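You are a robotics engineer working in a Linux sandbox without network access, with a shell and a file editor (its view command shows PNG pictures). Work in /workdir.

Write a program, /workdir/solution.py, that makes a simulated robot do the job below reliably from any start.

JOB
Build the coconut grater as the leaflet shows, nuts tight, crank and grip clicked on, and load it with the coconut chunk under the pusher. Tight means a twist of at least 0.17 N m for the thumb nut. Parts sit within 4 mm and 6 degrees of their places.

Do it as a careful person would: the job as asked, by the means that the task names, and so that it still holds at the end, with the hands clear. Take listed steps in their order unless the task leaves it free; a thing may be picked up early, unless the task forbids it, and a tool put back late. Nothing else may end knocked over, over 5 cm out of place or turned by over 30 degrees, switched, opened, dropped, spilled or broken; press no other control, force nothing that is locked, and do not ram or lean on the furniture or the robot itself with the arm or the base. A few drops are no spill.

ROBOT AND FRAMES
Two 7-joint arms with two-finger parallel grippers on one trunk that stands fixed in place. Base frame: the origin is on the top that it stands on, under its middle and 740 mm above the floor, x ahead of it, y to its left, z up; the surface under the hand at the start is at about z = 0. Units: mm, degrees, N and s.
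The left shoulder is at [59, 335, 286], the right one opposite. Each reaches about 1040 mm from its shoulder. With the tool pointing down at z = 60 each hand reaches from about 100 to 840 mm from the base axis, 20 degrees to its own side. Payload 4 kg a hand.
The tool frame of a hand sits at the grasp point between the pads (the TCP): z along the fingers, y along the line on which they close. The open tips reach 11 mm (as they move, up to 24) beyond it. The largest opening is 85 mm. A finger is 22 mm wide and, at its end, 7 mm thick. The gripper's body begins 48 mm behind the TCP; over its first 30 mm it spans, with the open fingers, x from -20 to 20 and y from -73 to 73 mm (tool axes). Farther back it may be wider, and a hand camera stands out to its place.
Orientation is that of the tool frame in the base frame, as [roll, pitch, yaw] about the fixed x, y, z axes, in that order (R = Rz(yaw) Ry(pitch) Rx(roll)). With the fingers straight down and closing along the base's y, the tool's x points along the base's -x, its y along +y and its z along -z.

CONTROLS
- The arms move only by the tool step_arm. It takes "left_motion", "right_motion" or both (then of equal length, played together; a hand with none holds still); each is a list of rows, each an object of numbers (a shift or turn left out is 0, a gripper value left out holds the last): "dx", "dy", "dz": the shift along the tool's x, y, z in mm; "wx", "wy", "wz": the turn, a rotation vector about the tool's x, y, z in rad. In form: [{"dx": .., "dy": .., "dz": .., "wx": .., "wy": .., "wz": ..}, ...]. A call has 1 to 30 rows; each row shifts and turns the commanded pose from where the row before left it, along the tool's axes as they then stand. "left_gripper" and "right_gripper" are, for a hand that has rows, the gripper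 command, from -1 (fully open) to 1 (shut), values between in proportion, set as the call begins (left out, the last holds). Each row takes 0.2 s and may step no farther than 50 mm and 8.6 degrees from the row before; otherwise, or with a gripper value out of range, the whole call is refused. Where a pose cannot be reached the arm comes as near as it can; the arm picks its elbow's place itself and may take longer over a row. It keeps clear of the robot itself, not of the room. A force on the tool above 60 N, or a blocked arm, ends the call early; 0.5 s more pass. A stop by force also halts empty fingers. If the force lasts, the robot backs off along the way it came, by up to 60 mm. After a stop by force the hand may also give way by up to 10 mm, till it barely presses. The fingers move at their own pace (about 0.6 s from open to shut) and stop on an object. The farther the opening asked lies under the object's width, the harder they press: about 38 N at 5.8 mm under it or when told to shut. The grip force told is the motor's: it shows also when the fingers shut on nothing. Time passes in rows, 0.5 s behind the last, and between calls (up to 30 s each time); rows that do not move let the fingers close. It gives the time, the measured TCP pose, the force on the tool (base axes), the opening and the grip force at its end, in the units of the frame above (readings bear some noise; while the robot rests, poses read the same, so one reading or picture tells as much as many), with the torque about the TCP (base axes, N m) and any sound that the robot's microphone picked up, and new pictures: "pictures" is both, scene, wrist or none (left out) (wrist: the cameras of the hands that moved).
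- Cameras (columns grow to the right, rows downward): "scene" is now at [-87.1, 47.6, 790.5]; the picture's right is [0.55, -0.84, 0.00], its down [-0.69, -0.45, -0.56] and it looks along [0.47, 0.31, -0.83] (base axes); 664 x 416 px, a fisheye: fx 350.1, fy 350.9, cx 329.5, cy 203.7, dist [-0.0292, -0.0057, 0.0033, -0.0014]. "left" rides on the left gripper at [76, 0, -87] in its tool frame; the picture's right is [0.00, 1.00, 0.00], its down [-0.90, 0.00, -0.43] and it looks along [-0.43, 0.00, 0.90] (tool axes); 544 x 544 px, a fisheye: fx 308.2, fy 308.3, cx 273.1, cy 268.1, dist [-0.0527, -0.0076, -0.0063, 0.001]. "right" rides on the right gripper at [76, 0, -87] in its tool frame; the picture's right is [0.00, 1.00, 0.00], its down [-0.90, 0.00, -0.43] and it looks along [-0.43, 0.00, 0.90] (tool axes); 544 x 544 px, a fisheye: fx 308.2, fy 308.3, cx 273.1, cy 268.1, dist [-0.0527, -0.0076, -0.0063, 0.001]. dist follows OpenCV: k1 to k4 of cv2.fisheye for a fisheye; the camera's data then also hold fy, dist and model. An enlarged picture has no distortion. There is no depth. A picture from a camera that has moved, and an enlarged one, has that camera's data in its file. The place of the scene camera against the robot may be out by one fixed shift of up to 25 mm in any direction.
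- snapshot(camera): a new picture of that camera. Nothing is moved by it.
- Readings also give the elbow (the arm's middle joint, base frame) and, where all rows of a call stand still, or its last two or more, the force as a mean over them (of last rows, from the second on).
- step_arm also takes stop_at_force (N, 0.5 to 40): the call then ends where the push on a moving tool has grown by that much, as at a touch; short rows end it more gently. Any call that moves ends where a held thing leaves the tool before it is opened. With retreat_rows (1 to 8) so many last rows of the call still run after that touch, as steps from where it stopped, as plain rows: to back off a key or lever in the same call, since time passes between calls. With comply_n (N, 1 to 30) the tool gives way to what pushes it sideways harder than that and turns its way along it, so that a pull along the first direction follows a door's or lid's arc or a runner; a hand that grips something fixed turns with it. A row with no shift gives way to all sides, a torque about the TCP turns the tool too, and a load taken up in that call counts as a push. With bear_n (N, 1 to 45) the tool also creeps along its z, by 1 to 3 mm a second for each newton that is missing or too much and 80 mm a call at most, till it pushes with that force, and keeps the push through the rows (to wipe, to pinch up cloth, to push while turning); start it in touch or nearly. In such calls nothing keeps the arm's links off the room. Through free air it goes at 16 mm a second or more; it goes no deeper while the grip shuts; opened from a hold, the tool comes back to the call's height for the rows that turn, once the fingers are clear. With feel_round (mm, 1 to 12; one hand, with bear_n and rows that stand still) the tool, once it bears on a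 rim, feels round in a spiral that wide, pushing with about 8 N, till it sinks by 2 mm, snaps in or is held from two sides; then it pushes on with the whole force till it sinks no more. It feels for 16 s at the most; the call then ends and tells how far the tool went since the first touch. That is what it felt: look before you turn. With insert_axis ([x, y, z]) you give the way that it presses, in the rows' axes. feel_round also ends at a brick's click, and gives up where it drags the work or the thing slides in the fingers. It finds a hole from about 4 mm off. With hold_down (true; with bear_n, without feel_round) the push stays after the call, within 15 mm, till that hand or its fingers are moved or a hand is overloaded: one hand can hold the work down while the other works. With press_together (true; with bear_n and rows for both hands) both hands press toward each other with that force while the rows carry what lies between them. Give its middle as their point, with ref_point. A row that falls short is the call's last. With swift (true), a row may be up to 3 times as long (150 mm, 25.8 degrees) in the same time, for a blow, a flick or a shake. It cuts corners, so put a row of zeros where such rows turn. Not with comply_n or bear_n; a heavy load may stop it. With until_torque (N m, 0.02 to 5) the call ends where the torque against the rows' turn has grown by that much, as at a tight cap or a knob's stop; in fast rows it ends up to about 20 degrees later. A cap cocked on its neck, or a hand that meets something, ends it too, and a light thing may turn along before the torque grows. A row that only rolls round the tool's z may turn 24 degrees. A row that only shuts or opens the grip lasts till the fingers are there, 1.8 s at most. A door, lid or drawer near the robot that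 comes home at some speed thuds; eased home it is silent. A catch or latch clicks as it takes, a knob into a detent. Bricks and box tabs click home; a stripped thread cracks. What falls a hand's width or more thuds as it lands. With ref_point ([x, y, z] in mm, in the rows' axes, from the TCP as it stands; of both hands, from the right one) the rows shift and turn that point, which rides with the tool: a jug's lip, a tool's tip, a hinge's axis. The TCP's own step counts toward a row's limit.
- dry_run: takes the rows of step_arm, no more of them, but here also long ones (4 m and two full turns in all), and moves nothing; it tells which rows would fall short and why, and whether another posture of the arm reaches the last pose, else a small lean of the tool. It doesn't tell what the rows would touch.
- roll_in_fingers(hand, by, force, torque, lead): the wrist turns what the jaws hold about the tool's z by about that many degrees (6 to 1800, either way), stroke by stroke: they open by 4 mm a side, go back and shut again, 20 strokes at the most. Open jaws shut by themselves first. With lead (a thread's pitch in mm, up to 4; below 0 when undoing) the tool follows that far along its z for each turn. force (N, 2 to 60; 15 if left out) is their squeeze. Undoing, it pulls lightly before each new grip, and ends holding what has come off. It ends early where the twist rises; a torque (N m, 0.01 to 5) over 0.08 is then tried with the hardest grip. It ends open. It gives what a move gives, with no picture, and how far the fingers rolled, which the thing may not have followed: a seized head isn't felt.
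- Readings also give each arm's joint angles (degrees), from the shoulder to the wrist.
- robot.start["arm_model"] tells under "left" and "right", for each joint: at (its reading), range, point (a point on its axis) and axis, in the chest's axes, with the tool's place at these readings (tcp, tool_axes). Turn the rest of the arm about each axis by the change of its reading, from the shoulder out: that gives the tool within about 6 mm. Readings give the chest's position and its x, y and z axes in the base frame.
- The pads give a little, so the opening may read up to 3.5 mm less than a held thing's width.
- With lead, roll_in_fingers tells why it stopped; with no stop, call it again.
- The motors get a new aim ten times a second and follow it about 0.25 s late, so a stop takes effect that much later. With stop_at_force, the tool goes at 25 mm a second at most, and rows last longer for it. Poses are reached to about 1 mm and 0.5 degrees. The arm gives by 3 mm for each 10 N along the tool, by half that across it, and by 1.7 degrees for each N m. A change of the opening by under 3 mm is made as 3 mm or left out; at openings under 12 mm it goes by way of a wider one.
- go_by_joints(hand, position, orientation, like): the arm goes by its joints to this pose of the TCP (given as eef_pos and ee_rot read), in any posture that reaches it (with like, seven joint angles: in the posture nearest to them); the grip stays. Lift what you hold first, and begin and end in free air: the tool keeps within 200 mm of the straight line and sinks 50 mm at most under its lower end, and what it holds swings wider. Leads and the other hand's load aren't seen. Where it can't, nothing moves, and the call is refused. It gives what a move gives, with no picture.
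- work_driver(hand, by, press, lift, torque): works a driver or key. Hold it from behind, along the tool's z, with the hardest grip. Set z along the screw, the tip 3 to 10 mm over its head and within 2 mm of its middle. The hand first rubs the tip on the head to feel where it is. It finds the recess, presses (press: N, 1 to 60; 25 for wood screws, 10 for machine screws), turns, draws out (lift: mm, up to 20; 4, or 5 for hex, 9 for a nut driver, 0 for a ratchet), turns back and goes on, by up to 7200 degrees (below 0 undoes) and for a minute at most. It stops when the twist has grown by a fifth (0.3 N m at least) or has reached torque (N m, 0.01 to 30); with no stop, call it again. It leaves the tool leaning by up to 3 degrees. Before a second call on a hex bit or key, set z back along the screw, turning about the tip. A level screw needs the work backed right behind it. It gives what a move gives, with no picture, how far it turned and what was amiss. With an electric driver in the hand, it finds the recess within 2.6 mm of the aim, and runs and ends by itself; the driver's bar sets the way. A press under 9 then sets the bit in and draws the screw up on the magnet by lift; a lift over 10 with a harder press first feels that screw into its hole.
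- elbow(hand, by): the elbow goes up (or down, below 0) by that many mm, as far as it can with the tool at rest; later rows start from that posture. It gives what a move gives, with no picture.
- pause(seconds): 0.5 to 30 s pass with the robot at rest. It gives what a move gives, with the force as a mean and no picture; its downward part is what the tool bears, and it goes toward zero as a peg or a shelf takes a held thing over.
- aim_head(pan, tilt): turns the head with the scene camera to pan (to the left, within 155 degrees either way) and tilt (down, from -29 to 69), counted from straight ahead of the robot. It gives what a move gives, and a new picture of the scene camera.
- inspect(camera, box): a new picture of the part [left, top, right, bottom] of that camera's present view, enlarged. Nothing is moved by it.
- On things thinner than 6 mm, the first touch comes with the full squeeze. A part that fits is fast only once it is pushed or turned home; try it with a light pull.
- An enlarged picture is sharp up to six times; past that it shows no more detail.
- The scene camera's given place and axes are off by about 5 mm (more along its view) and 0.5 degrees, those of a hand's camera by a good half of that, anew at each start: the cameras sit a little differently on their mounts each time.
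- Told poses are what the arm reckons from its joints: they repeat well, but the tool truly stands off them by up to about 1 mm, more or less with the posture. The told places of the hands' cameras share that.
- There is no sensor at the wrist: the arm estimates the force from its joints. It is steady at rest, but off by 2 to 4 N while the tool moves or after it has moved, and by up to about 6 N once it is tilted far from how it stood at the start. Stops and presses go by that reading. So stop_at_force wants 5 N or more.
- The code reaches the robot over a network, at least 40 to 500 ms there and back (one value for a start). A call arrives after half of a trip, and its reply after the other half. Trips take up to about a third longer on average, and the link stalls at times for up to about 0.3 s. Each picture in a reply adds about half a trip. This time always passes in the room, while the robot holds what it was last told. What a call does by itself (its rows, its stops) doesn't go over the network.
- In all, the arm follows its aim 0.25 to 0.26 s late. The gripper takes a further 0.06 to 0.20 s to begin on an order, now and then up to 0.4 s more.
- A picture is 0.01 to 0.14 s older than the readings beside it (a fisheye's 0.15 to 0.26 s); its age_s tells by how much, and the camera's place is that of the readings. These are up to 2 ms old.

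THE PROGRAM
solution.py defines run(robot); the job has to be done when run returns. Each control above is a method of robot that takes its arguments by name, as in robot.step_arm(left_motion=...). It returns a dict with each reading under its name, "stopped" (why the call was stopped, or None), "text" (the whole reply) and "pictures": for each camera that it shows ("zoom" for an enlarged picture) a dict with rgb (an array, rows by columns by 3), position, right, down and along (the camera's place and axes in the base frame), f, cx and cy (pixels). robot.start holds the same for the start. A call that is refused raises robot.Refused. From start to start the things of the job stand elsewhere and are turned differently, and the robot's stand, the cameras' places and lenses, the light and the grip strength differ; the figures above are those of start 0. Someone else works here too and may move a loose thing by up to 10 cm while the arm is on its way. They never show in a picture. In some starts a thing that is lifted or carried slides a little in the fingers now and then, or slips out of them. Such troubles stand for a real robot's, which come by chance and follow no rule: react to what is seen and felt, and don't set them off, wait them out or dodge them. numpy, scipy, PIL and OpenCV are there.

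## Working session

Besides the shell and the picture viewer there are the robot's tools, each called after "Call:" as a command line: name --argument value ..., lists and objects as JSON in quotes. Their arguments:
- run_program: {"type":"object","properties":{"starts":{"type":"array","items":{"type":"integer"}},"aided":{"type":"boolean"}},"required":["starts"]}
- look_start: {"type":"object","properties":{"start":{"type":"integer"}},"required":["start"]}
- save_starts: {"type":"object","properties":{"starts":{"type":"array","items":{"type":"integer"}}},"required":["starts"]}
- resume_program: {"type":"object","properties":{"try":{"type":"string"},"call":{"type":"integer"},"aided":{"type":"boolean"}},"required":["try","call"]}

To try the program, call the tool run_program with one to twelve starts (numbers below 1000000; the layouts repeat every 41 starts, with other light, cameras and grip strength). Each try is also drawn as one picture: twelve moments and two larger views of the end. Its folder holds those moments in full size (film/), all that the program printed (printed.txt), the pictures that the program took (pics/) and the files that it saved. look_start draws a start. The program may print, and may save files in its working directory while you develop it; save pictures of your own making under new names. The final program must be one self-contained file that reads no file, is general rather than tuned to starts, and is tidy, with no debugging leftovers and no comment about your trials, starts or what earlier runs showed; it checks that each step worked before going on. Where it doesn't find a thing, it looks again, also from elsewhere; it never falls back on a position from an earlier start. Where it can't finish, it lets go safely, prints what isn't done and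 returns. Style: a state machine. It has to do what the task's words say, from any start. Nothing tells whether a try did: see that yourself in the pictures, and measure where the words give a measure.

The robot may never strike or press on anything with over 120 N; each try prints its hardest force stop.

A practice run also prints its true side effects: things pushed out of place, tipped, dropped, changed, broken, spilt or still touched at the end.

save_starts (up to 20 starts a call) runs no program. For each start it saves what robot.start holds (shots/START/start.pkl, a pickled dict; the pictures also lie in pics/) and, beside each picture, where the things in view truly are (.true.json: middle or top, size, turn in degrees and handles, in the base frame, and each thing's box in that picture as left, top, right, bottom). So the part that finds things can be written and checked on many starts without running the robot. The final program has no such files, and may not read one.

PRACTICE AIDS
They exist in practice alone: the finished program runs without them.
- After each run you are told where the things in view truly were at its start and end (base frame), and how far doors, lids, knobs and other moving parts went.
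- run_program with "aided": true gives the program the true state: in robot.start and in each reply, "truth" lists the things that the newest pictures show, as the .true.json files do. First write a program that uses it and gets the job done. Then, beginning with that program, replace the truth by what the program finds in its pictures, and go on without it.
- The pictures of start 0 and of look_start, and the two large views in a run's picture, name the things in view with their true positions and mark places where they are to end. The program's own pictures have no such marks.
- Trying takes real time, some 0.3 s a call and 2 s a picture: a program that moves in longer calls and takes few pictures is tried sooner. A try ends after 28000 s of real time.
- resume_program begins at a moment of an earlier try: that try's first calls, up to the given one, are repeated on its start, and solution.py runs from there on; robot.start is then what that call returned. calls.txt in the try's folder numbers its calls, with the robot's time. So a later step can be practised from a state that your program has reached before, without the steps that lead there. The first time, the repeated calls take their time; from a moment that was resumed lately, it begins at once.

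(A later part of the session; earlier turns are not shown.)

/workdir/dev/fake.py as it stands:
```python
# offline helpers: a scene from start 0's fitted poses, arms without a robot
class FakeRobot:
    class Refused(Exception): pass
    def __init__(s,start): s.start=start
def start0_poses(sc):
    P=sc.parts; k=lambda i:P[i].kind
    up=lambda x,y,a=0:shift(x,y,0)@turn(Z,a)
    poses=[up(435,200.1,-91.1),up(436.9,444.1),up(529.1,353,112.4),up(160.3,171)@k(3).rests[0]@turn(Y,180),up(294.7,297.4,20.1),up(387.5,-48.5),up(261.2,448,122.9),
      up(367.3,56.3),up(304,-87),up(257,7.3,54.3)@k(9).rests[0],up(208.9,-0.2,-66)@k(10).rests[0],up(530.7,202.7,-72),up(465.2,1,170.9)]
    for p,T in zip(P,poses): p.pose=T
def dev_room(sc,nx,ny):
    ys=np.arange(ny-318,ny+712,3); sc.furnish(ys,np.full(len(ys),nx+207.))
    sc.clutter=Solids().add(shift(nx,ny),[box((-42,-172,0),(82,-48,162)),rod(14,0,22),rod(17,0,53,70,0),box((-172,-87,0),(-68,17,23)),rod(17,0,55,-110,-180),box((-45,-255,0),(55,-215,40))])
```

```bash
cd /workdir && cat src/k_job.py
```

```text
# ----------------------------------------------------------------------------
# The job, as a state machine.
# ----------------------------------------------------------------------------

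class State(Enum):
    START = auto()
    SURVEY = auto()
    SEARCH = auto()
    STUDY = auto()
    CHOOSE = auto()
    APPROACH = auto()
    GRASP = auto()
    SHIFT_BASE = auto()
    LIFT = auto()
    CARRY = auto()
    SET_DOWN = auto()
    STEADY = auto()
    ALIGN = auto()
    INSERT = auto()
    SCREW = auto()
    CLICK = auto()
    RELEASE = auto()
    VERIFY = auto()
    GO_TO_CRANK = auto()
    TURN_CRANK = auto()
    RECOVER = auto()
    FINISH = auto()
    DONE = auto()


class Job:
    MOST_MISHAPS = 30
    NUT_TORQUE = 0.24

    def __init__(self, robot):
        self.scene = Scene()
        self.body = Body(robot, self.scene)
        self.scout = Scout(self.body, self.scene)
        self.link, self.arms = self.body.link, self.body.arms
        self.part = self.plan = self.home = self.free_force = self.base_goal = self.helper = None
        self.plans = []
        self.mishaps = self.turnings = 0

    def run(self, state=State.START):
        while state is not State.DONE:
            try:
                state = getattr(self, state.name.lower())()
            except Exception as mishap:
                print(f'{state.name.lower()}: {mishap}')
                self.mishaps += 1
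                excess = self.mishaps - self.MOST_MISHAPS
                state = State.RECOVER if excess < 4 else State.FINISH if excess < 7 else State.DONE
        left = [part.kind.label for part in self.scene.parts if not part.fitted]
        print('Not done: ' + ', '.join(left) if left else 'The grater is built and loaded.')

    @property
    def arm(self):
        return self.plan.arm

    # ----- What the states share -----

    def sight(self, view, part, guess, spread, laden=False):
        """Looks for a part near a guess, if laden with all that is fitted on it; tells how well it matches."""
        group, kind = (self.scene.group(part), self.scene.appearance(part)) if laden else ([part], part.kind)
        frame = guess if part.fitted and part.host else None
        found, score = locate([self.scene.screened(view, *group)], kind.shape, guess, spread, frame)
        if score > 0.55 * part.kind.par:
            self.scene.move(part, found)
        return score / part.kind.par

    def sight_seated(self, view, part, slack=0.0):
        """Looks for a fitted part within its play on its seat; the crank may also stand at another angle."""
        spread = (*np.maximum(part.play[:5], slack), 0 if part.kind.turned else max(part.play[5], slack))
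        if part.swings and not self.sight_swing(view, part):
            return 0.0
        return self.sight(view, part, part.target @ turn(Z, part.swung if part.swings else 0), spread, True)

    def sight_swing(self, view, crank):
        """Looks for the crank's handle at every angle that it may have; tells whether one of them stands out."""
        shape = self.scene.appearance(crank).shape.about(self.scene.grip.peg_middle, 38)
        view = self.scene.screened(view, *self.scene.group(crank))
        tried = [locate([view], shape, T, (0.8, 0.8, 1.2, 0, 0, 4), T, seeds=1) for T in crank.swing_range()]
        found, score = max(tried, key=lambda entry: entry[1])
        clear = score > max(0.45, *(other + 0.1 for T, other in tried if gap(T, found)[1] > 18))
        if clear:
            self.scene.move(crank, found)
        return clear

    def sight_peg(self, arm, part):
        """Looks closely at the peg that the part goes onto, and sets the host by it; tells how well it matches."""
        host = part.host
        view = arm.look(apply(host.pose, part.peg_middle + part.peg * np.array([X, -X, Y, -Y, Z, -Z])))
        freedom = ((0.6, 0.6, 1.2, 0, 0, 2), host.pose) if host.swings else ((1.5, 1.5, 0.4, 0, 0, 0), None)
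        found, score = locate([self.scene.screened(view, host)], host.kind.shape.about(part.peg_middle, part.peg), host.pose, *freedom)
        if score > 0.5:
            self.scene.move(host, found)
        return score

    def sight_hold(self, view):
        """Finds how the part lies in the fingers; tells whether that is still near enough to the grasp meant."""
        part, arm = self.part, self.arm
        if not self.holding():
            raise Mishap(f'the {part.kind.label} has left the fingers')
        part.pose = arm.tool @ part.held
        view = self.scene.screened(view, part)
        pinch = arm.tool @ shift(0, 0, tip_reach(arm.width) - 8)
        found, score = locate([view], part.kind.shape, part.pose, (1.5, 0.7, 1, 1, 2, 1), pinch)
        if score < 0.85 * part.kind.par:
            slid, better = locate([view], part.kind.shape, part.pose, (6, 0.7, 7, 1, 17, 1), pinch, seeds=6)
            found = slid if better > score + 0.08 else found
        if part.kind.tip:
            tipped, score = locate([view], part.kind.shape.about(*part.kind.tip), found, (0.15, 0.7, 0.15, 0.7, 5, 0.7), pinch)
            found = tipped if score > 0.6 else found
        part.pose, part.held = found, inverse(arm.tool) @ found
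        arm.load = cover(part.kind.solids, part.held)
        distance, angle = gap(pinch, found @ self.plan.grasp.tool @ inverse(arm.tool) @ pinch)
        return distance < 4.5 and angle < 9

    def holding(self):
        return self.arm.width > max(self.plan.grasp.width - 4, 2) and self.arm.reading('grip_force') > 5

    def let_go(self, lean=np.zeros(3)):
        """Opens the fingers where they are, or leaning by so much on the part, and draws them back."""
        arm, tool = self.arm, moved(self.arm.tool, lean)
        arm.follow(paced(arm.aim, tool, 4) + [tool])
        arm.set_jaws(self.plan.grasp.opening)
        self.part.held, arm.load, arm.way_out = None, np.zeros((0, 4)), [tool @ LOOK]
        arm.glide(tool @ shift(0, 0, -30), stride=10)
        arm.glide(tool @ LOOK)
        arm.way_out = []

    def let_go_of_chute(self):
        if self.helper:
            arm, grasp, self.helper = self.helper.arm, self.helper.grasp, None
            tool = self.scene.hood.ideal @ grasp.tool
            if gap(arm.tool, tool)[0] < 15:
                arm.follow(paced(arm.aim, tool, 4) + [tool])
            arm.set_jaws(grasp.opening)
            arm.back_out()

    def push_on(self, most):
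        """Pushes the part one step harder, giving way to the sides and rocking it so that it cannot jam.

        Tells whether the push is still under the most, and the part's seat has not given way.
        """
        part, arm, way = self.part, self.arm, self.part.inward
        force = arm.force - self.free_force
        push = -force @ way
        if push > most or (arm.tool - self.home)[:3, 3] @ way > 13:
            return False
        sideways = force + push * way
        sideways *= 0.2 * max(1 - 3 / max(np.linalg.norm(sideways), 1), 0)
        aim = pose(arm.aim[:3, 3] + 2.5 * way + sideways, (self.home @ inverse(arm.tool) @ arm.aim)[:3, :3])
        pivot, sway = part.held @ shift(0, 0, part.travel / 2), np.radians(np.clip(push / 8, 0, 3))
        rocks = [aim @ pivot @ from_twist(sway * np.array([0, 0, 0, c, 0.5 * s, 1.5 * s])) @ inverse(pivot)
                 for c, s, _ in map(level, range(0, 361, 45))]
        return not arm.follow([aim] + (rocks if push > 10 else []) + [aim] * 3)

    def lead_round(self):
        """Leads the crank's handle round to where it hangs, and on by as much as a stiff crank lags behind."""
        arm, crank, offsets = self.arm, self.scene.grip.host, handle_arc(self.scene.grip)
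        arc = [moved(arm.aim, offset - offsets[0]) for offset in offsets]
        rows = [T for A, B in zip(arc, arc[1:]) for T in paced(A, B, 4.5)]
        if not arm.follow(rows + rows[-1:], stop_at_force=35) and self.holding():
            onward = unit(offsets[-1] - offsets[-2])
            beyond = moved(arm.aim, onward * np.clip(-arm.force @ onward - 1.5, 0, 10))
            arm.follow(paced(arm.aim, beyond, 3) + [beyond])
            self.scene.move(crank, crank.pose @ turn(Z, -crank.swung))

    def lose(self, part):
        part.lost, self.scout.sightings = True, []

    def fail(self, what):
        self.part.failures.append((self.arm.side, self.plan.grasp))
        raise Mishap(f'the {self.part.kind.label} {what}')

    # ----- Finding the parts -----

    def start(self):
        """Parks the arms, finds how their cameras sit, and from them the table's edges."""
        ys = [arm.tool[1, 3] for arm in self.arms]
        self.scene.furnish(np.linspace(min(-425, ys[1] - 90), max(442, ys[0] + 90), 6), np.full(6, 490.0))
        if not self.body.park_both():
            raise Mishap('the arms find no way to their rests')
        for arm in self.arms:
            if arm.width < OPEN - 2:
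                arm.set_jaws(OPEN)
            if not (arm.calibrate() or arm.calibrate()):
                print(f'the {arm.side} camera is used as told')
        self.scene.furnish(*table_edges([self.scout.overview(arm) for arm in self.arms]))
        return State.SURVEY

    def survey(self):
        """Looks over the whole table for the parts, and for how high everything else stands."""
        overviews = [self.scout.look_over(target, 470, Z) for target in self.scene.lookouts]
        if sum(overview is not None for overview in overviews) < 5:
            raise Mishap('the table cannot be looked over')
        self.scene.heights = heights([overview for overview in overviews if overview], self.scene.area)
        self.scout.assign()
        return State.CHOOSE

    def search(self):
        """Looks for a missing part: where it was last, on the plate, then all over the table, from above and aslant."""
        scene, scout = self.scene, self.scout
        part = next(part for part in scene.parts if part.lost)
        slants = [Z, apply(turn(X, 30), Z), apply(turn(X, -30), Z)]
        places, first = scene.lookouts, []
        if part.pose is not None:
            last = np.append(part.middle[:2], 20)
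            places = sorted(places, key=lambda place: np.linalg.norm(place - last))
            first = [partial(scout.look_over, last, 420, slant, True) for slant in slants[:2]]
        looks = [partial(scout.look_over, place, 430, slant, part.pose is not None or slant is not Z)
                 for slant in slants for place in places]
        if first and scene.base.known:
            sides = [partial(scout.look_over_plate, scene.base.pose[:3, :3] @ (0.3, side, 1.4)) for side in (-1, 1)]
            looks = sides + looks if np.linalg.norm(last - scene.base.middle) < 230 else looks + sides
        for look in first + looks:
            if scout.assign():
                return State.CHOOSE
            look()
        return State.CHOOSE if scout.assign() else State.FINISH

    def study(self):
        doubtful = [part for part in self.scene.parts if part.doubtful]
        part = min(doubtful, key=lambda p: min(np.linalg.norm(arm.tool[:3, 3] - p.middle) + 200 * arm.resting for arm in self.arms))
        genuine = self.scout.study(part)
        part.doubtful, part.rivals = False, []
        if not genuine:
            self.scene.decoys.append(Sighting(part.kind, part.pose))
            part.lost = True
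            self.scene.sort_clutter()
            raise Mishap(f'what was taken for the {part.kind.label} is something else')
        return State.CHOOSE

    # ----- Fetching -----

    def errands(self):
        """The parts that might be fetched next, the most pressing first."""
        scene, due = self.scene, self.scene.due
        if due is scene.parts[1] and not scene.base.checked:
            self.base_goal = better_base(scene, self.arms) if scene.base.moves < 2 else None
            scene.base.checked = True
        if self.base_goal is not None:
            yield from in_the_way(scene, self.base_goal)
            yield scene.base
            self.base_goal = None
        for part in scene.parts:
            if not part.fitted and part is not due and not part.checked and cornered(scene, part, self.arms):
                yield part
        yield due
        yield from blockers(scene, due, self.arms)

    def choose(self):
        if any(part.doubtful for part in self.scene.parts):
            return State.STUDY
        if any(part.lost for part in self.scene.parts):
            return State.SEARCH
        grip = self.scene.grip
        askew, tries = (4, 4) if grip.fitted else (10, 2)
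        if grip.host.fitted and abs(grip.host.swung) > askew and self.turnings < tries:
            return State.GO_TO_CRANK
        for part in self.errands() if self.scene.due else ():
            self.plans = Planner(self.scene, part, self.arms).fetch_plans()
            if self.plans:
                self.part = part
                return State.APPROACH
        return State.FINISH

    def approach(self):
        for self.plan in self.plans:
            if self.body.reach(self.arm, self.plan.first):
                return State.GRASP
            self.part.failures.append((self.arm.side, self.plan.grasp))
        raise Mishap(f'there is no way to the {self.part.kind.label}')

    def grasp(self):
        """Closes in on the part in two steps, looking before each, and grips it."""
        part, arm, grasp = self.part, self.arm, self.plan.grasp
        arm.set_jaws(grasp.opening)
        arm.way_out = [arm.tool]
        for slack, least in ((4, 0.66), (1.2, 0.55)):
            if self.sight(arm.look(part.corners()), part, part.pose, on_table(part.kind, part.pose, slack, 1.3 * slack)) < least:
                self.lose(part)
                self.fail('is not where it was')
            tool = part.pose @ self.plan.turned @ grasp.tool
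            if slack > 2:
                arm.glide(tool @ shift(0, 0, -45))
        if arm.feel(tool, 10) and gap(arm.tool, tool)[0] > 2:
            self.lose(part)
            self.fail('or something beside it met the fingers')
        arm.set_jaws(grasp.width - 3 if part.kind.delicate else 0)
        if not self.holding():
            arm.follow([arm.aim] * 2)
        if not self.holding() or arm.width > grasp.width + 4:
            self.lose(part)
            self.fail('is not between the fingers')
        if part is self.scene.base:
            return State.SHIFT_BASE
        arm.way_out = [drawn_out(part, arm.aim)]
        part.pose = part.pose @ self.plan.turned
        part.held = inverse(arm.tool) @ part.pose
        arm.load = cover(part.kind.solids, part.held)
        return State.LIFT

    def shift_base(self):
        """Slides the base a little, to where there is room for the crank."""
        base, arm = self.part, self.arm
        goal = self.base_goal @ inverse(base.pose) @ arm.aim
        arm.follow(paced(arm.aim, moved(arm.aim, 3 * Z), 2) + paced(moved(arm.aim, 3 * Z), moved(goal, 3 * Z), 4) + [goal] * 2)
        self.scene.move(base, self.base_goal)
        self.base_goal, base.doubtful = None, True
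        base.moves += 1
        self.let_go()
        self.sight(arm.look(base.corners()), base, base.pose, (14, 14, 0, 0, 0, 8))
        for part in self.scene.parts:
            part.checked = False
        return State.CHOOSE

    def lift(self):
        top = self.arm.way_out[0]
        self.arm.glide(between(self.arm.aim, top, [0.2])[0], stride=8)
        self.arm.glide(top)
        self.arm.way_out = []
        return State.CARRY

    def carry(self):
        """Takes the part over its seat, or over a free spot if it has to be gripped anew."""
        part, arm, grasp = self.part, self.arm, self.plan.grasp
        firm = self.sight_hold(arm.look(part.corners(arm.tool @ part.held)))
        fitting = grasp.fitting and firm and part.misses < 4 and self.scene.base.known and self.mishaps < self.MOST_MISHAPS
        for plan in Planner(self.scene, part, self.arms).carry_plans(arm, replace(grasp, tool=inverse(part.held), fitting=fitting)):
            if self.body.reach(arm, plan.first):
                self.plan = replace(plan, grasp=grasp)
                return State.SET_DOWN if plan.spot is not None else State.STEADY if plan.helper else State.ALIGN
        part.misses += 2
        self.fail('cannot be carried on')

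    def set_down(self):
        part, arm = self.part, self.arm
        before = part.held
        self.sight_hold(arm.look(part.corners(arm.tool @ part.held)))
        if gap(before, part.held)[1] > 8:
            return State.CARRY
        spot = self.plan.spot @ self.plan.turned
        tool = spot @ inverse(part.held)
        arm.way_out = [arm.tool]
        arm.glide(moved(tool, 25 * Z))
        arm.feel(moved(tool, -2 * Z), 7, 3.5)
        part.pose, part.checked, part.misses = spot, False, 0
        part.moves += 1
        self.let_go()
        if self.sight(arm.look(part.corners()), part, spot, on_table(part.kind, spot, 6, 10)) < 0.66:
            self.lose(part)
        return State.CHOOSE if self.mishaps < self.MOST_MISHAPS and part.moves < 10 else State.FINISH

    # ----- Fitting -----

    def steady(self):
        """The other hand grips the chute, which squares the grater's head, and bears down on it."""
        plan, base = self.plan.helper, self.scene.base
        arm = plan.arm
        if not self.body.travel(arm, plan.first):
            self.fail('leaves the other hand no way to the chute')
        arm.set_jaws(plan.grasp.opening)
        self.sight_base(arm)
        tool = self.scene.hood.ideal @ plan.grasp.tool
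        self.helper, arm.way_out = plan, [arm.tool]
        arm.glide(tool @ shift(0, 0, -45))
        if arm.feel(tool, 10) and gap(arm.tool, tool)[0] > 4:
            raise Mishap('the fingers met the chute')
        arm.set_jaws(0)
        if abs(arm.width - plan.grasp.width) > 4:
            raise Mishap('the chute is not between the fingers')
        arm.follow([moved(tool, -depth * Z) for depth in (2, 4, 6, 8, 8)])
        return State.TURN_CRANK if self.part.fitted else State.ALIGN

    def sight_base(self, arm):
        """Checks that the grater stands where it did, and follows it if it has slid; tells how well it matches."""
        base = self.scene.base
        view = arm.look(base.corners())
        merit = self.sight(view, base, base.pose, base.play)
        if merit < 0.55 and self.sight(view, base, base.pose, (12, 12, 0, 0, 0, 6), True) > 0.55:
            merit = self.sight(view, base, base.pose, base.play)
        return merit

    def align(self):
        """Finds how the part lies in the fingers and, from there or from close by, where its seat is."""
        part, arm, host, other = self.part, self.arm, self.part.host, self.body.other(self.arm)
        held, target, hover = part.held, part.target, arm.aim
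        if not self.sight_hold(arm.look(part.corners(arm.tool @ held))) or gap(held, part.held)[1] > 5:
            self.let_go_of_chute()
            return State.CARRY
        merits = [1.0 if self.helper else self.sight_base(arm)]
        if part.peg:
            arm.way_out = [hover]
            arm.glide(peek(arm, part, self.scene.around() + self.scene.built() + arm_solids(other, other.joints)))
            part.pose = arm.tool @ part.held
        view = arm.look(np.concatenate([host.extent(), part.corners(part.target)]))
        merits += [self.sight_seated(view, p) for p in host.lineage[1:]]
        merits.append(self.sight(view, host, host.pose, (0.7, 0.7, 0.3, 0.3, 0.3, 0 if host.kind.turned else 0.7)))
        if part.peg:
            self.sight_peg(arm, part)
            arm.glide(hover)
        if max(merits) < 0.55:
            self.lose(self.scene.base)
            raise Mishap('the grater is not where it was')
        if gap(target, part.target)[0] > 15:
            raise Mishap(f'the {host.kind.label} has moved')
        return State.INSERT

    def insert(self):
        """Feels the part into its seat; after two misses it aims a little to one side."""
        part, arm, way, base = self.part, self.arm, self.part.inward, self.scene.base
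        aside = swing(Z, way)[:3, :3] @ level(137.5 * len(part.failures)) * (1.2 if part.misses > 1 else 0)
        turned = self.plan.turned @ turn(Z, STROKE if part.fastening == 'screws' else 0)

        def path():
            self.home = moved(part.target @ turned @ inverse(part.held), aside)
            return fit_path(part, self.home)[:3]

        hover, before, end = path()
        arm.way_out = [hover]
        arm.glide(before)
        arm.way_out = [before, hover]
        if part.host is base:
            stood, part.pose = base.pose, arm.tool @ part.held
            if self.sight_base(arm) < 0.45 or gap(stood, base.pose)[0] > 8:
                raise Mishap('the base has moved')
            _, before, end = path()
        self.link.heard, self.free_force = '', arm.force
        near, beyond = moved(end, -3 * way), moved(end, (0 if part.fastening == 'drops' else 4) * way)
        rows = paced(arm.aim, before, 3) + paced(before, near, 2.5 if part.fastening == 'screws' else 3.5) + paced(near, beyond, 1.2)
        arm.follow(rows, stop_at_force=8)
        short = (end - arm.tool)[:3, 3] @ way
        if not self.holding() or short > {'screws': 8, 'clicks': 6}.get(part.fastening, 5):
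            part.misses += 1
            self.fail(f'stopped {short:.0f} mm short of its seat')
        if part.fastening == 'rests' and short > 0:
            arm.follow(paced(arm.aim, moved(arm.aim, (short + 0.5) * way), 1.5))
        return {'screws': State.SCREW, 'clicks': State.CLICK}.get(part.fastening, State.RELEASE)

    def screw(self):
        """Runs the nut down in light strokes that slip when it is snug, then tightens it to a measured twist."""
        part, arm, opening = self.part, self.arm, self.plan.grasp.width + 8
        height = (self.home - arm.tool)[:3, 3] @ part.inward
        square = moved(part.target @ self.plan.turned @ self.plan.grasp.tool, -part.inward * (height - 1.5))

        def at(*shares):
            return [square @ turn(Z, STROKE * share) for share in shares]

        arm.follow(paced(arm.aim, *at(-1), 2) + at(-1, -2 / 3, -1 / 3, 0, 1 / 3, 2 / 3, 1))
        for strokes in (43, 8, 8, 16):
            for _ in range(strokes):
                arm.follow(between(arm.aim, *at(-1), (0, 1 / 3, 2 / 3, 1)), opening)
                arm.follow(at(-1, -1 / 3, 1 / 3, 1), self.plan.grasp.width - 2.5)
            arm.follow(at(1, 1 / 3, -1 / 3, -1, -1), opening)
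            reply = self.link.call('roll_in_fingers', hand=arm.side, by=1.7 * STROKE, torque=self.NUT_TORQUE, lead=1)
            arm.aim = arm.tool
            tight = 'rose to the torque' in reply['text']
            if tight:
                break
        arm.glide(*at(0))
        if not tight:
            self.let_go()
            part.pose = moved(part.target, -part.inward * height)
            self.fail('does not get tight')
        return State.RELEASE

    def click(self):
        """Pushes harder step by step until the part snaps on; the grip then leads the crank to where it hangs."""
        part, arm = self.part, self.arm
        for _ in range(22):
            if 'snap' in self.link.heard or not self.push_on(46):
                break
        arm.follow(paced(arm.aim, self.home, 4) + [self.home] * 2)
        if 'snap' not in self.link.heard and not arm.feel(moved(self.home, -9 * part.inward), 8, 2):
            part.misses += 2
            self.fail('does not click on')
        if part.host.swings and 1.5 < abs(part.host.swung) < 15:
            self.lead_round()
        return State.RELEASE

    def release(self):
        part = self.part
        part.pose = part.target @ (self.plan.turned if part.swings else np.eye(4))
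        self.let_go(part.inward * (2 if part.fastening == 'slides' else 0))
        part.fitted = True
        self.let_go_of_chute()
        return State.VERIFY

    def seated(self, view):
        """Tells whether the picture shows the part on its seat."""
        part = self.part
        for p in part.host.lineage[1:]:
            self.sight_seated(view, p)
        return self.sight_seated(view, part, 1.5) > 0.6 and gap(part.pose, part.target)[0] < part.slack

    def verify(self):
        """Looks whether the part is on its seat: from where the hand is, then from above, then aslant."""
        part, arm = self.part, self.arm
        rise = 8 if part.fastening == 'drops' else 1.5
        for slant in (None, Z, *(part.host.pose[:3, :3] @ unit((1, side, rise)) for side in (1, -1))):
            arm = arm if slant is None else self.body.see(part.middle, 290, [slant])
            if arm and self.seated(arm.look(np.concatenate([part.extent(), part.host.extent()]))):
                return State.CHOOSE
        part.fitted = False
        self.lose(part)
        self.fail('is not on its seat')

    def go_to_crank(self):
        self.part = self.scene.grip.host
        self.turnings += 1
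        for self.plan in Planner(self.scene, self.part, self.arms).swing_plans():
            if self.body.reach(self.arm, self.plan.first):
                return State.STEADY
        return State.CHOOSE

    def turn_crank(self):
        """Takes the crank by its handle and leads it round till it hangs."""
        grip, crank, arm, grasp = self.scene.grip, self.part, self.arm, self.plan.grasp
        swung = crank.swung
        arm.set_jaws(grasp.opening)
        if self.seated(arm.look(np.concatenate([crank.extent(), crank.host.extent()]))) and abs(crank.swung - swung) < 10:
            tool = pose(grip.target[:3, 3], grip.ideal[:3, :3]) @ self.plan.turned @ grasp.tool
            arm.way_out = [arm.tool]
            arm.glide(tool @ shift(0, 0, -40))
            arm.feel(tool, 10)
            arm.set_jaws(grasp.width - 4)
            if self.holding():
                self.lead_round()
            self.let_go()
            self.seated(arm.look(np.concatenate([crank.extent(), crank.host.extent()])))
        self.let_go_of_chute()
        return State.CHOOSE

    # ----- Mishaps, and the end -----

    def recover(self):
        """Gets the hands clear, and goes on with what is still held or else with a fresh look."""
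        part = self.part
        for arm in self.arms:
            arm.aim = arm.tool
        if self.scene.heights is None:
            return State.START if self.mishaps < 3 else State.FINISH
        if part and part.held is not None and not self.holding():
            part.pose = moved(self.arm.tool @ part.held, -(self.arm.tool[2, 3] - 20) * Z)
            part.held, self.arm.load = None, np.zeros((0, 4))
            self.lose(part)
        if self.plan:
            if part.held is None:
                self.arm.set_jaws(self.plan.grasp.opening)
            if not self.arm.back_out() and part.held is not None:
                self.part.pose = self.arm.tool @ part.held
                self.let_go()
            self.let_go_of_chute()
        if part and part.held is not None:
            return State.CARRY
        return State.CHOOSE if self.mishaps < self.MOST_MISHAPS else State.FINISH

    def finish(self):
        """Lowers what is still held till it touches down, lets go of everything and parks the arms."""
        self.let_go_of_chute()
        if self.part and self.part.held is not None:
            self.arm.feel(moved(self.arm.tool, -self.arm.tool[2, 3] * Z), 7)
            self.let_go()
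        self.body.park_both()
        return State.DONE


def run(robot):
    Job(robot).run()
```

```bash
cd /workdir && cat dev/t17.py dev/build.py dev/hook.py dev/states.py; (OMP_NUM_THREADS=1 nohup python3 dev/t17.py 2 9 14 19 18 16 0 20 21 23 24 25 26 27 28 > /tmp/t17_a.txt 2>&1 &)
```

```text
exec(open('/workdir/dev/load.py').read()); exec(open('/workdir/dev/fake.py').read()); exec(open('/workdir/dev/layouts.py').read())
def nm(p): return p.kind.label.split()[-1]
for s in map(int,sys.argv[1:]):
    link=Link(FakeRobot(pickle.load(open(f'shots/{s}/start.pkl','rb')))); arms=[Arm(link,'left'),Arm(link,'right')]
    sc,_,_=layout(s)
    for p in sc.parts: p.lost=False
    for a in arms: link.readings[a.side+'_joint angles']=np.degrees(a.rest)
    out=[]; t=time.time()
    b=better_base(sc,arms)
    if b is not None:
        out.append('BASE(%.0f,%.0f:%.0f>%.0f%s)'%(*gap(sc.base.pose,b),building_price(sc,arms,sc.base.pose),building_price(sc,arms,b),' blocked'*int(room_for(np.array([[sc.base.pose,b]]),cover(sc.base.kind.solids[:1],np.eye(4)),sc.around())[0]<2))); sc.move(sc.base,b)
    def errands():
        due=sc.due
        for p in sc.parts:
            if not p.fitted and p is not due and not p.checked and cornered(sc,p,arms): yield p
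        yield due
        yield from blockers(sc,due,arms)
    for n in range(24):
        if sc.due is None: break
        for p in errands():
            pl=Planner(sc,p,arms); plans=pl.fetch_plans()
            if plans: break
        else:
            p=sc.due; out.append('!!%s(%.0f,%s)'%(nm(p),Planner(sc,p,arms).fetch_price(),[round(Planner(sc,p,arms).fittings(a,p.kind.grasps).cheapest().min(),1) for a in arms])); p.pose=p.target; p.fitted=True; continue
        f=plans[0]; p.held=inverse(f.grasp.tool); link.readings[f.arm.side+'_joint angles']=np.degrees(f.last)
        c=Planner(sc,p,arms).carry_plans(f.arm,f.grasp); p.held=None; link.readings[f.arm.side+'_joint angles']=np.degrees(f.arm.rest)
        if not c: out.append('??'+nm(p)); p.pose=p.target; p.fitted=True; continue
        if c[0].spot is None: out.append('%s%.0f'%(f.arm.side[0],f.price)); p.pose=p.target; p.fitted=True
        else: out.append('[%s%s %s%.0f]'%(nm(p),'' if p is sc.due else '*',f.arm.side[0],f.price)); p.pose=c[0].spot; p.moves+=1; p.checked=False
    print('%2d'%s,' '.join(out),'%.0fs'%(time.time()-t),flush=True)
"""build.py [dev|exp.py] [run:start:call[:STATE]]  -> solution.py ; no args = final program"""
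import sys,glob,pickle,base64,zlib
src=''.join(open(f).read() for f in sorted(glob.glob('/workdir/src/*.py')))
args=sys.argv[1:]
if args:
    src+=open('/workdir/dev/hook.py').read()
    for a in args:
        if a.endswith('.py'): src+='\n'+open('/workdir/dev/'+a).read()
        elif ':' in a:
            r,s,c,*st=a.split(':'); d=glob.glob(f'/workdir/runs/{int(r):03d}_start{s}')[0]
            f=sorted(glob.glob(f'{d}/state_{int(c):04d}_{st[0] if st else "*"}.pkl'))[0]; print(f)
            blob=dict(first=pickle.load(open(d+'/first.pkl','rb')),state=open(f,'rb').read())
            src+='\nBLOB=%r\n'%base64.b64encode(zlib.compress(pickle.dumps(blob))).decode()
compile(src,'solution.py','exec')
open('/workdir/solution.py','w').write(src); print(len(src.split('\n')),'lines')

# ================= dev hook =================
import pickle, base64, traceback, time as _time, zlib, io
from PIL import Image
np.set_printoptions(precision=1,suppress=True,linewidth=200)
DEV=dict(calls=0,pics=0,link=None,verbose=False,truth={},quiet=False)
LOG=open('log.txt','w',buffering=1)
def P(*a): print('[%d %.0fs]'%(DEV['calls'],DEV['link'].readings['time']),*a,file=LOG)
_print=print
def print(*a,**k):
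    if k: return _print(*a,**k)
    _print('[%d]'%DEV['calls'],*a); P('!!',*a)
    import sys; e=sys.exc_info()[1]
    if e is not None and not isinstance(e,Mishap): _print(traceback.format_exc()[-700:]); DEV['bugs']=DEV.get('bugs',0)+1
def show(T):
    return '%s rpy%s'%(T[:3,3].round(1),Rotation.from_matrix(T[:3,:3]).as_euler('xyz',degrees=True).round(1))
def delta(A,B):
    return 'd%s r%s'%((B[:3,3]-A[:3,3]).round(1),np.degrees(Rotation.from_matrix(B[:3,:3]@A[:3,:3].T).as_rotvec()).round(1))
_call=Link.call
def call(self,control,**a):
    t0=self.readings['time']; q0={h:np.array(self.readings[h+'_joint angles']) for h in('left','right')}
    try: r=_call(self,control,**a)
    except Exception as e:
        P('REFUSED',control,str(e)[:60],a.get('hand',''),q0.get(a.get('hand'),''),np.round(a.get('like',0)),np.round(a.get('position',0))); raise
    DEV['calls']+=1
    extra=[l[:90] for l in r['text'].split('\n') if not l.startswith(('time','left_','right_','chest','head','left joints','right joints','truth'))]
    if control=='go_by_joints':
        h=a['hand']; q=np.array(r[h+'_joint angles'])
        if DEV['verbose'] or r['stopped'] or abs(q-a['like']).max()>4 or 'heard' in r['text']: P('  go',h,'dq %.0f'%abs(q-q0[h]).max(),'off %.1f'%abs(q-a['like']).max(),q.round(),r[h+'_eef_pos'],extra)
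    elif control=='step_arm':
        for h in('left','right'):
          if h+'_motion' in a:
            if DEV['state']=='INSERT':
                arm=DEV['job'].arm; e=(arm.tool-arm.aim)[:3,3]; w=DEV['job'].part.inward; P('  lag',(e-w*(e@w)).round(1),'%.1f'%(e@w),'%.1f deg'%gap(arm.tool,arm.aim)[1])
            if extra or r['stopped'] or DEV['verbose'] or 'stop_at_force' in a or DEV['state'] in('CLICK','TURN_CRANK') or (DEV['state']=='GRASP' and r[h+'_grip_force']>3):
                P('  step',h,len(a[h+'_motion']),{k[-7:]:round(v,2) if isinstance(v,float) else v for k,v in a.items() if 'motion' not in k},r[h+'_eef_pos'],'F',r[h+'_wrist_force'],'w',r[h+'_grip_width'],r[h+'_grip_force'],extra or '')
    elif control not in('inspect','snapshot','aim_head'):
        h=a.get('hand','left')
        P('  ',control,'pos',r[h+'_eef_pos'],r[h+'_ee_rot'],'w',r[h+'_grip_width'],extra)
    return r
Link.call=call
def overlay(view,items):
    im=view.rgb.copy()
    for shape,T,col in items:
        p,_,s=shape.outline(apply(inverse(T),view.eye),700); w=apply(T,p); w=w[unhidden(w,view.eye,view.screens)]
        for u in view.project(w):
            if 0<=u[0]<im.shape[1]-1 and 0<=u[1]<im.shape[0]-1: im[int(round(u[1])),int(round(u[0]))]=col
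    return im
_locate=locate
def near_truth(name,mid):
    ts=[t for t in DEV['link'].readings.get('truth',[]) if t['name'].endswith(name) and 'top' not in t['name'] and 'mill' not in t['name']]
    if not ts: return ''
    t=min(ts,key=lambda t:np.linalg.norm(t['centre']-mid)); return 'err%s y%s t%s'%((mid-t['centre']).round(1),t.get('yaw'),t.get('tilt'))
def locate(views,shape,guess,spread,frame=None,**k):
    T,s=_locate(views,shape,guess,spread,frame,**k); DEV.setdefault('scores',[]).append((T,s))
    job=DEV.get('job'); name=next((p.kind.label for p in job.scene.parts if p.kind.shape.pieces is shape.pieces),'group').split()[-1]
    if not DEV['quiet']:
        DEV['pics']+=1
        P('  locate',name+('PEG' if shape.focus else ''),'%.2f'%s,delta(guess,T),near_truth(name,apply(T,(shape.low+shape.high)/2)),'#%d'%DEV['pics'])
        Image.fromarray(overlay(views[0],[(shape,T,(0,0,255))])).save('L%03d_%s.jpg'%(DEV['pics'],name),quality=85)
    return T,s
_recognise=recognise
def recognise(view,blob,wanted):
    DEV['quiet']=True; s=_recognise(view,blob,wanted); DEV['quiet']=False; DEV['pics']+=1
    name=s.kind.label.split()[-1] if s else 'none'
    P('  blob',blob.mean(0)[:2].round(),len(blob),name,'%.2f'%s.merit if s else '',near_truth(name,s.middle) if s else '','#%d'%DEV['pics'])
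    Image.fromarray(overlay(view,[(s.kind.shape,s.pose,(0,0,255))] if s else [])).save('R%03d_%s.jpg'%(DEV['pics'],name),quality=80)
    return s
_swing=Job.sight_swing
def sight_swing(self,view,crank):
    DEV['quiet']=True; DEV['scores']=[]; r=_swing(self,view,crank); DEV['quiet']=False; DEV['pics']+=1
    P('  swing',r,'%.1f'%crank.swung,' '.join('%.0f:%.0f'%(heading((inverse(crank.ideal)@T)[:3,0]),100*s) for T,s in DEV['scores']),near_truth('crank',crank.middle),'#%d'%DEV['pics'])
    Image.fromarray(overlay(view,[(crank.kind.shape,crank.pose,(0,0,255))])).save('L%03d_swing.jpg'%DEV['pics'],quality=85)
    return r
Job.sight_swing=sight_swing
_preference=preference
def preference(*a):
    v=_preference(*a); P('  preference %.0f'%v); return v
_merit_of=merit_of
def merit_of(*a):
    v=_merit_of(*a)
    if not DEV['quiet']: P('  merit %.2f'%v)
    return v
def fixed(job):
    d={('cls',k):v for k,v in globals().items() if isinstance(v,type)}
    d['link',]=job.link
    for a in job.arms: d['chain',a.side]=a.chain; d['lens',a.side]=a.lens
    for p in job.scene.parts:
        d['kind',p.kind.label]=p.kind
        for i,g in enumerate(p.kind.grasps): d['grasp',p.kind.label,i]=g
    for i,g in enumerate(CHUTE_GRASPS): d['chute',i]=g
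    for i,g in enumerate(CRANK_PIN_GRASPS): d['crankpin',i]=g
    return d
def save_state(job,state):
    ids={id(v):k for k,v in fixed(job).items()}
    class Pk(pickle.Pickler):
        def persistent_id(s,o): return repr(ids[id(o)]) if id(o) in ids else None
    b=io.BytesIO(); Pk(b,2).dump(dict(state=state.name,calls=DEV['calls'],job=vars(job),heard=job.link.heard,readings={k:v for k,v in job.link.readings.items() if k not in('pictures','text')}))
    open('state_%04d_%s.pkl'%(DEV['calls'],state.name),'wb').write(zlib.compress(b.getvalue()))
def load_state(job,data):
    objs={repr(k):v for k,v in fixed(job).items()}
    class Up(pickle.Unpickler):
        def persistent_load(s,k): return objs[k]
    d=Up(io.BytesIO(zlib.decompress(data))).load(); vars(job).update(d['job']); DEV['calls']=d['calls']; DEV['readings']=d.get('readings'); job.link.heard=d['heard']
    for p,q in zip(job.scene.parts,leaflet()):
        for k in('seat','travel','play','turns','peg','slack'): setattr(p,k,getattr(q,k))
    for a in job.arms: vars(a).setdefault('shunned',[]); vars(a).setdefault('balked',None)
    job.scene.furniture.entries=job.scene.furniture.entries[:3]+STAND.entries+job.scene.furniture.entries[-6:] if len(job.scene.furniture.entries)>3+len(STAND.entries)+6 else job.scene.furniture.entries
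    return State[d['state']]
def wrap_states(cls):
    for st in State:
        n=st.name.lower()
        if hasattr(cls,n):
            def make(f,st):
                def g(self):
                    DEV['state']=st.name
                    if st.name in('CHOOSE','GRASP','CARRY','ALIGN','INSERT','SCREW','CLICK','VERIFY','RECOVER','STEADY','SEARCH','FINISH','TURN_CRANK','RELEASE','GO_TO_CRANK'): save_state(self,st)
                    pl=self.plan
                    P(st.name,self.part.kind.label if self.part and st.name not in('CHOOSE','STUDY','SEARCH') else '',
                      '%s %.1f %s'%(pl.arm.side,pl.price,pl.arm.tool[:3,2].round(2).tolist()) if st.name in('GRASP','ALIGN','SET_DOWN') else '')
                    if DEV.get('stop') and DEV['stop'](self,st): return State.DONE
                    if DEV.get('bugs',0)>1 or self.mishaps>DEV.get('mishaps',9) or _time.process_time()>DEV.get('cpu',900) or self.link.readings['time']>DEV.get('simtime',2600):
                        print('DEV LIMIT'); return State.DONE
                    if st.name=='SEARCH':
                        DEV['searches']=DEV.get('searches',0)+1
                        if DEV['searches']>7: print('DEV LIMIT searches'); return State.DONE
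                    return f(self)
                return g
            setattr(cls,n,make(getattr(cls,n),st))
class Resumed:
    def __init__(s,robot,first):
        s.__dict__['r']=robot; s.__dict__['start']={**first,**robot.start,'pictures':first['pictures']}
    def __getattr__(s,n): return getattr(s.r,n)
def run(robot):
    cls=globals().get('DevJob',Job); wrap_states(cls)
    blob=globals().get('BLOB') and pickle.loads(zlib.decompress(base64.b64decode(BLOB)))
    if blob: robot=Resumed(robot,blob['first'])
    else:
        first=dict(robot.start); first['pictures']={k:{**v,'rgb':np.zeros_like(v['rgb'])} for k,v in first['pictures'].items()}; first.pop('truth',None)
        pickle.dump(first,open('first.pkl','wb'))
    job=cls(robot); DEV['job']=job; DEV['link']=job.link
    if blob: pickle.dump(blob['first'],open('first.pkl','wb'))
    t=_time.process_time()
    try:
        if blob:
            st=load_state(job,blob['state'])
            if hasattr(job,'resumed'): st=job.resumed(st) or st
            job.run(st)
        else: job.run()
    except Exception: print(traceback.format_exc()[-900:])
    P('end; cpu %.0f s'%(_time.process_time()-t)); save_state(job,State.DONE)
    if 'truth' in job.link.readings: audit(job)
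def audit(job):
    ts=job.link.call('snapshot',camera='scene').get('truth',[]); sc=job.scene
    b=[t for t in ts if t['name'].endswith('base')]
    if not b: return P('audit: no base')
    B=shift(*b[0]['centre'][:2],0)@turn(Z,b[0]['yaw']); sc.base.pose=B; out=[]
    for p in sc.parts[1:]:
        name=p.kind.label.split()[-1]; c=[t for t in ts if t['name'].endswith(name) and 'top' not in t['name'] and 'mill' not in t['name']]
        if not c or not p.fitted: out.append(name+' ?'); continue
        want=apply(p.ideal,p.kind.shape.middle); t=min(c,key=lambda t:np.linalg.norm(t['centre']-want))
        out.append('%s%s y%.0f t%s'%(name,((t['centre']-want)@B[:3,:3]).round().astype(int).tolist(),wrap(t['yaw']-b[0]['yaw']),t['tilt']))
    P('audit',' '.join(out).replace(', ',','))
exec(open('/workdir/dev/load.py').read()); exec(open('/workdir/dev/fake.py').read())
import zlib,io,re
_h=open('/workdir/dev/hook.py').read()
DEV={}
exec(_h[_h.index('def fixed(job)'):_h.index('def wrap_states')])
_jobs={}
def job_at(fn):
    d=os.path.dirname(fn)
    if d not in _jobs: _jobs[d]=Job(FakeRobot(pickle.load(open(d+'/first.pkl','rb'))))
    job=_jobs[d]; load_state(job,open(fn,'rb').read()); job.link.readings.update(DEV['readings']); return job
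_maps={}
def zmap(d):
    if d not in _maps:
        cs=[int(l.split()[0]) for l in open(d+'/calls.txt') if 'inspect' in l and 'refused' not in l.lower()]
        ps=sorted(glob.glob(d+'/pics/*_zoom.json'),key=lambda f:int(os.path.basename(f).split('_')[0]))
        _maps[d]=dict(zip(cs[len(cs)-len(ps):],ps))
    return _maps[d]
def zoom(d,call,arm):
    f=zmap(d)[call]; j=json.load(open(f)); j['rgb']=np.array(Image.open(f[:-4]+'png').convert('RGB'))
    v=View(j,arm.mount); v.screens=apply(v.told@inverse(arm.camera),arm.screens()); return v
def zooms(d,lo,hi): return [c for c in range(lo,hi+1) if c in zmap(d)]
def call_of(fn): return int(os.path.basename(fn).split('_')[1])
```

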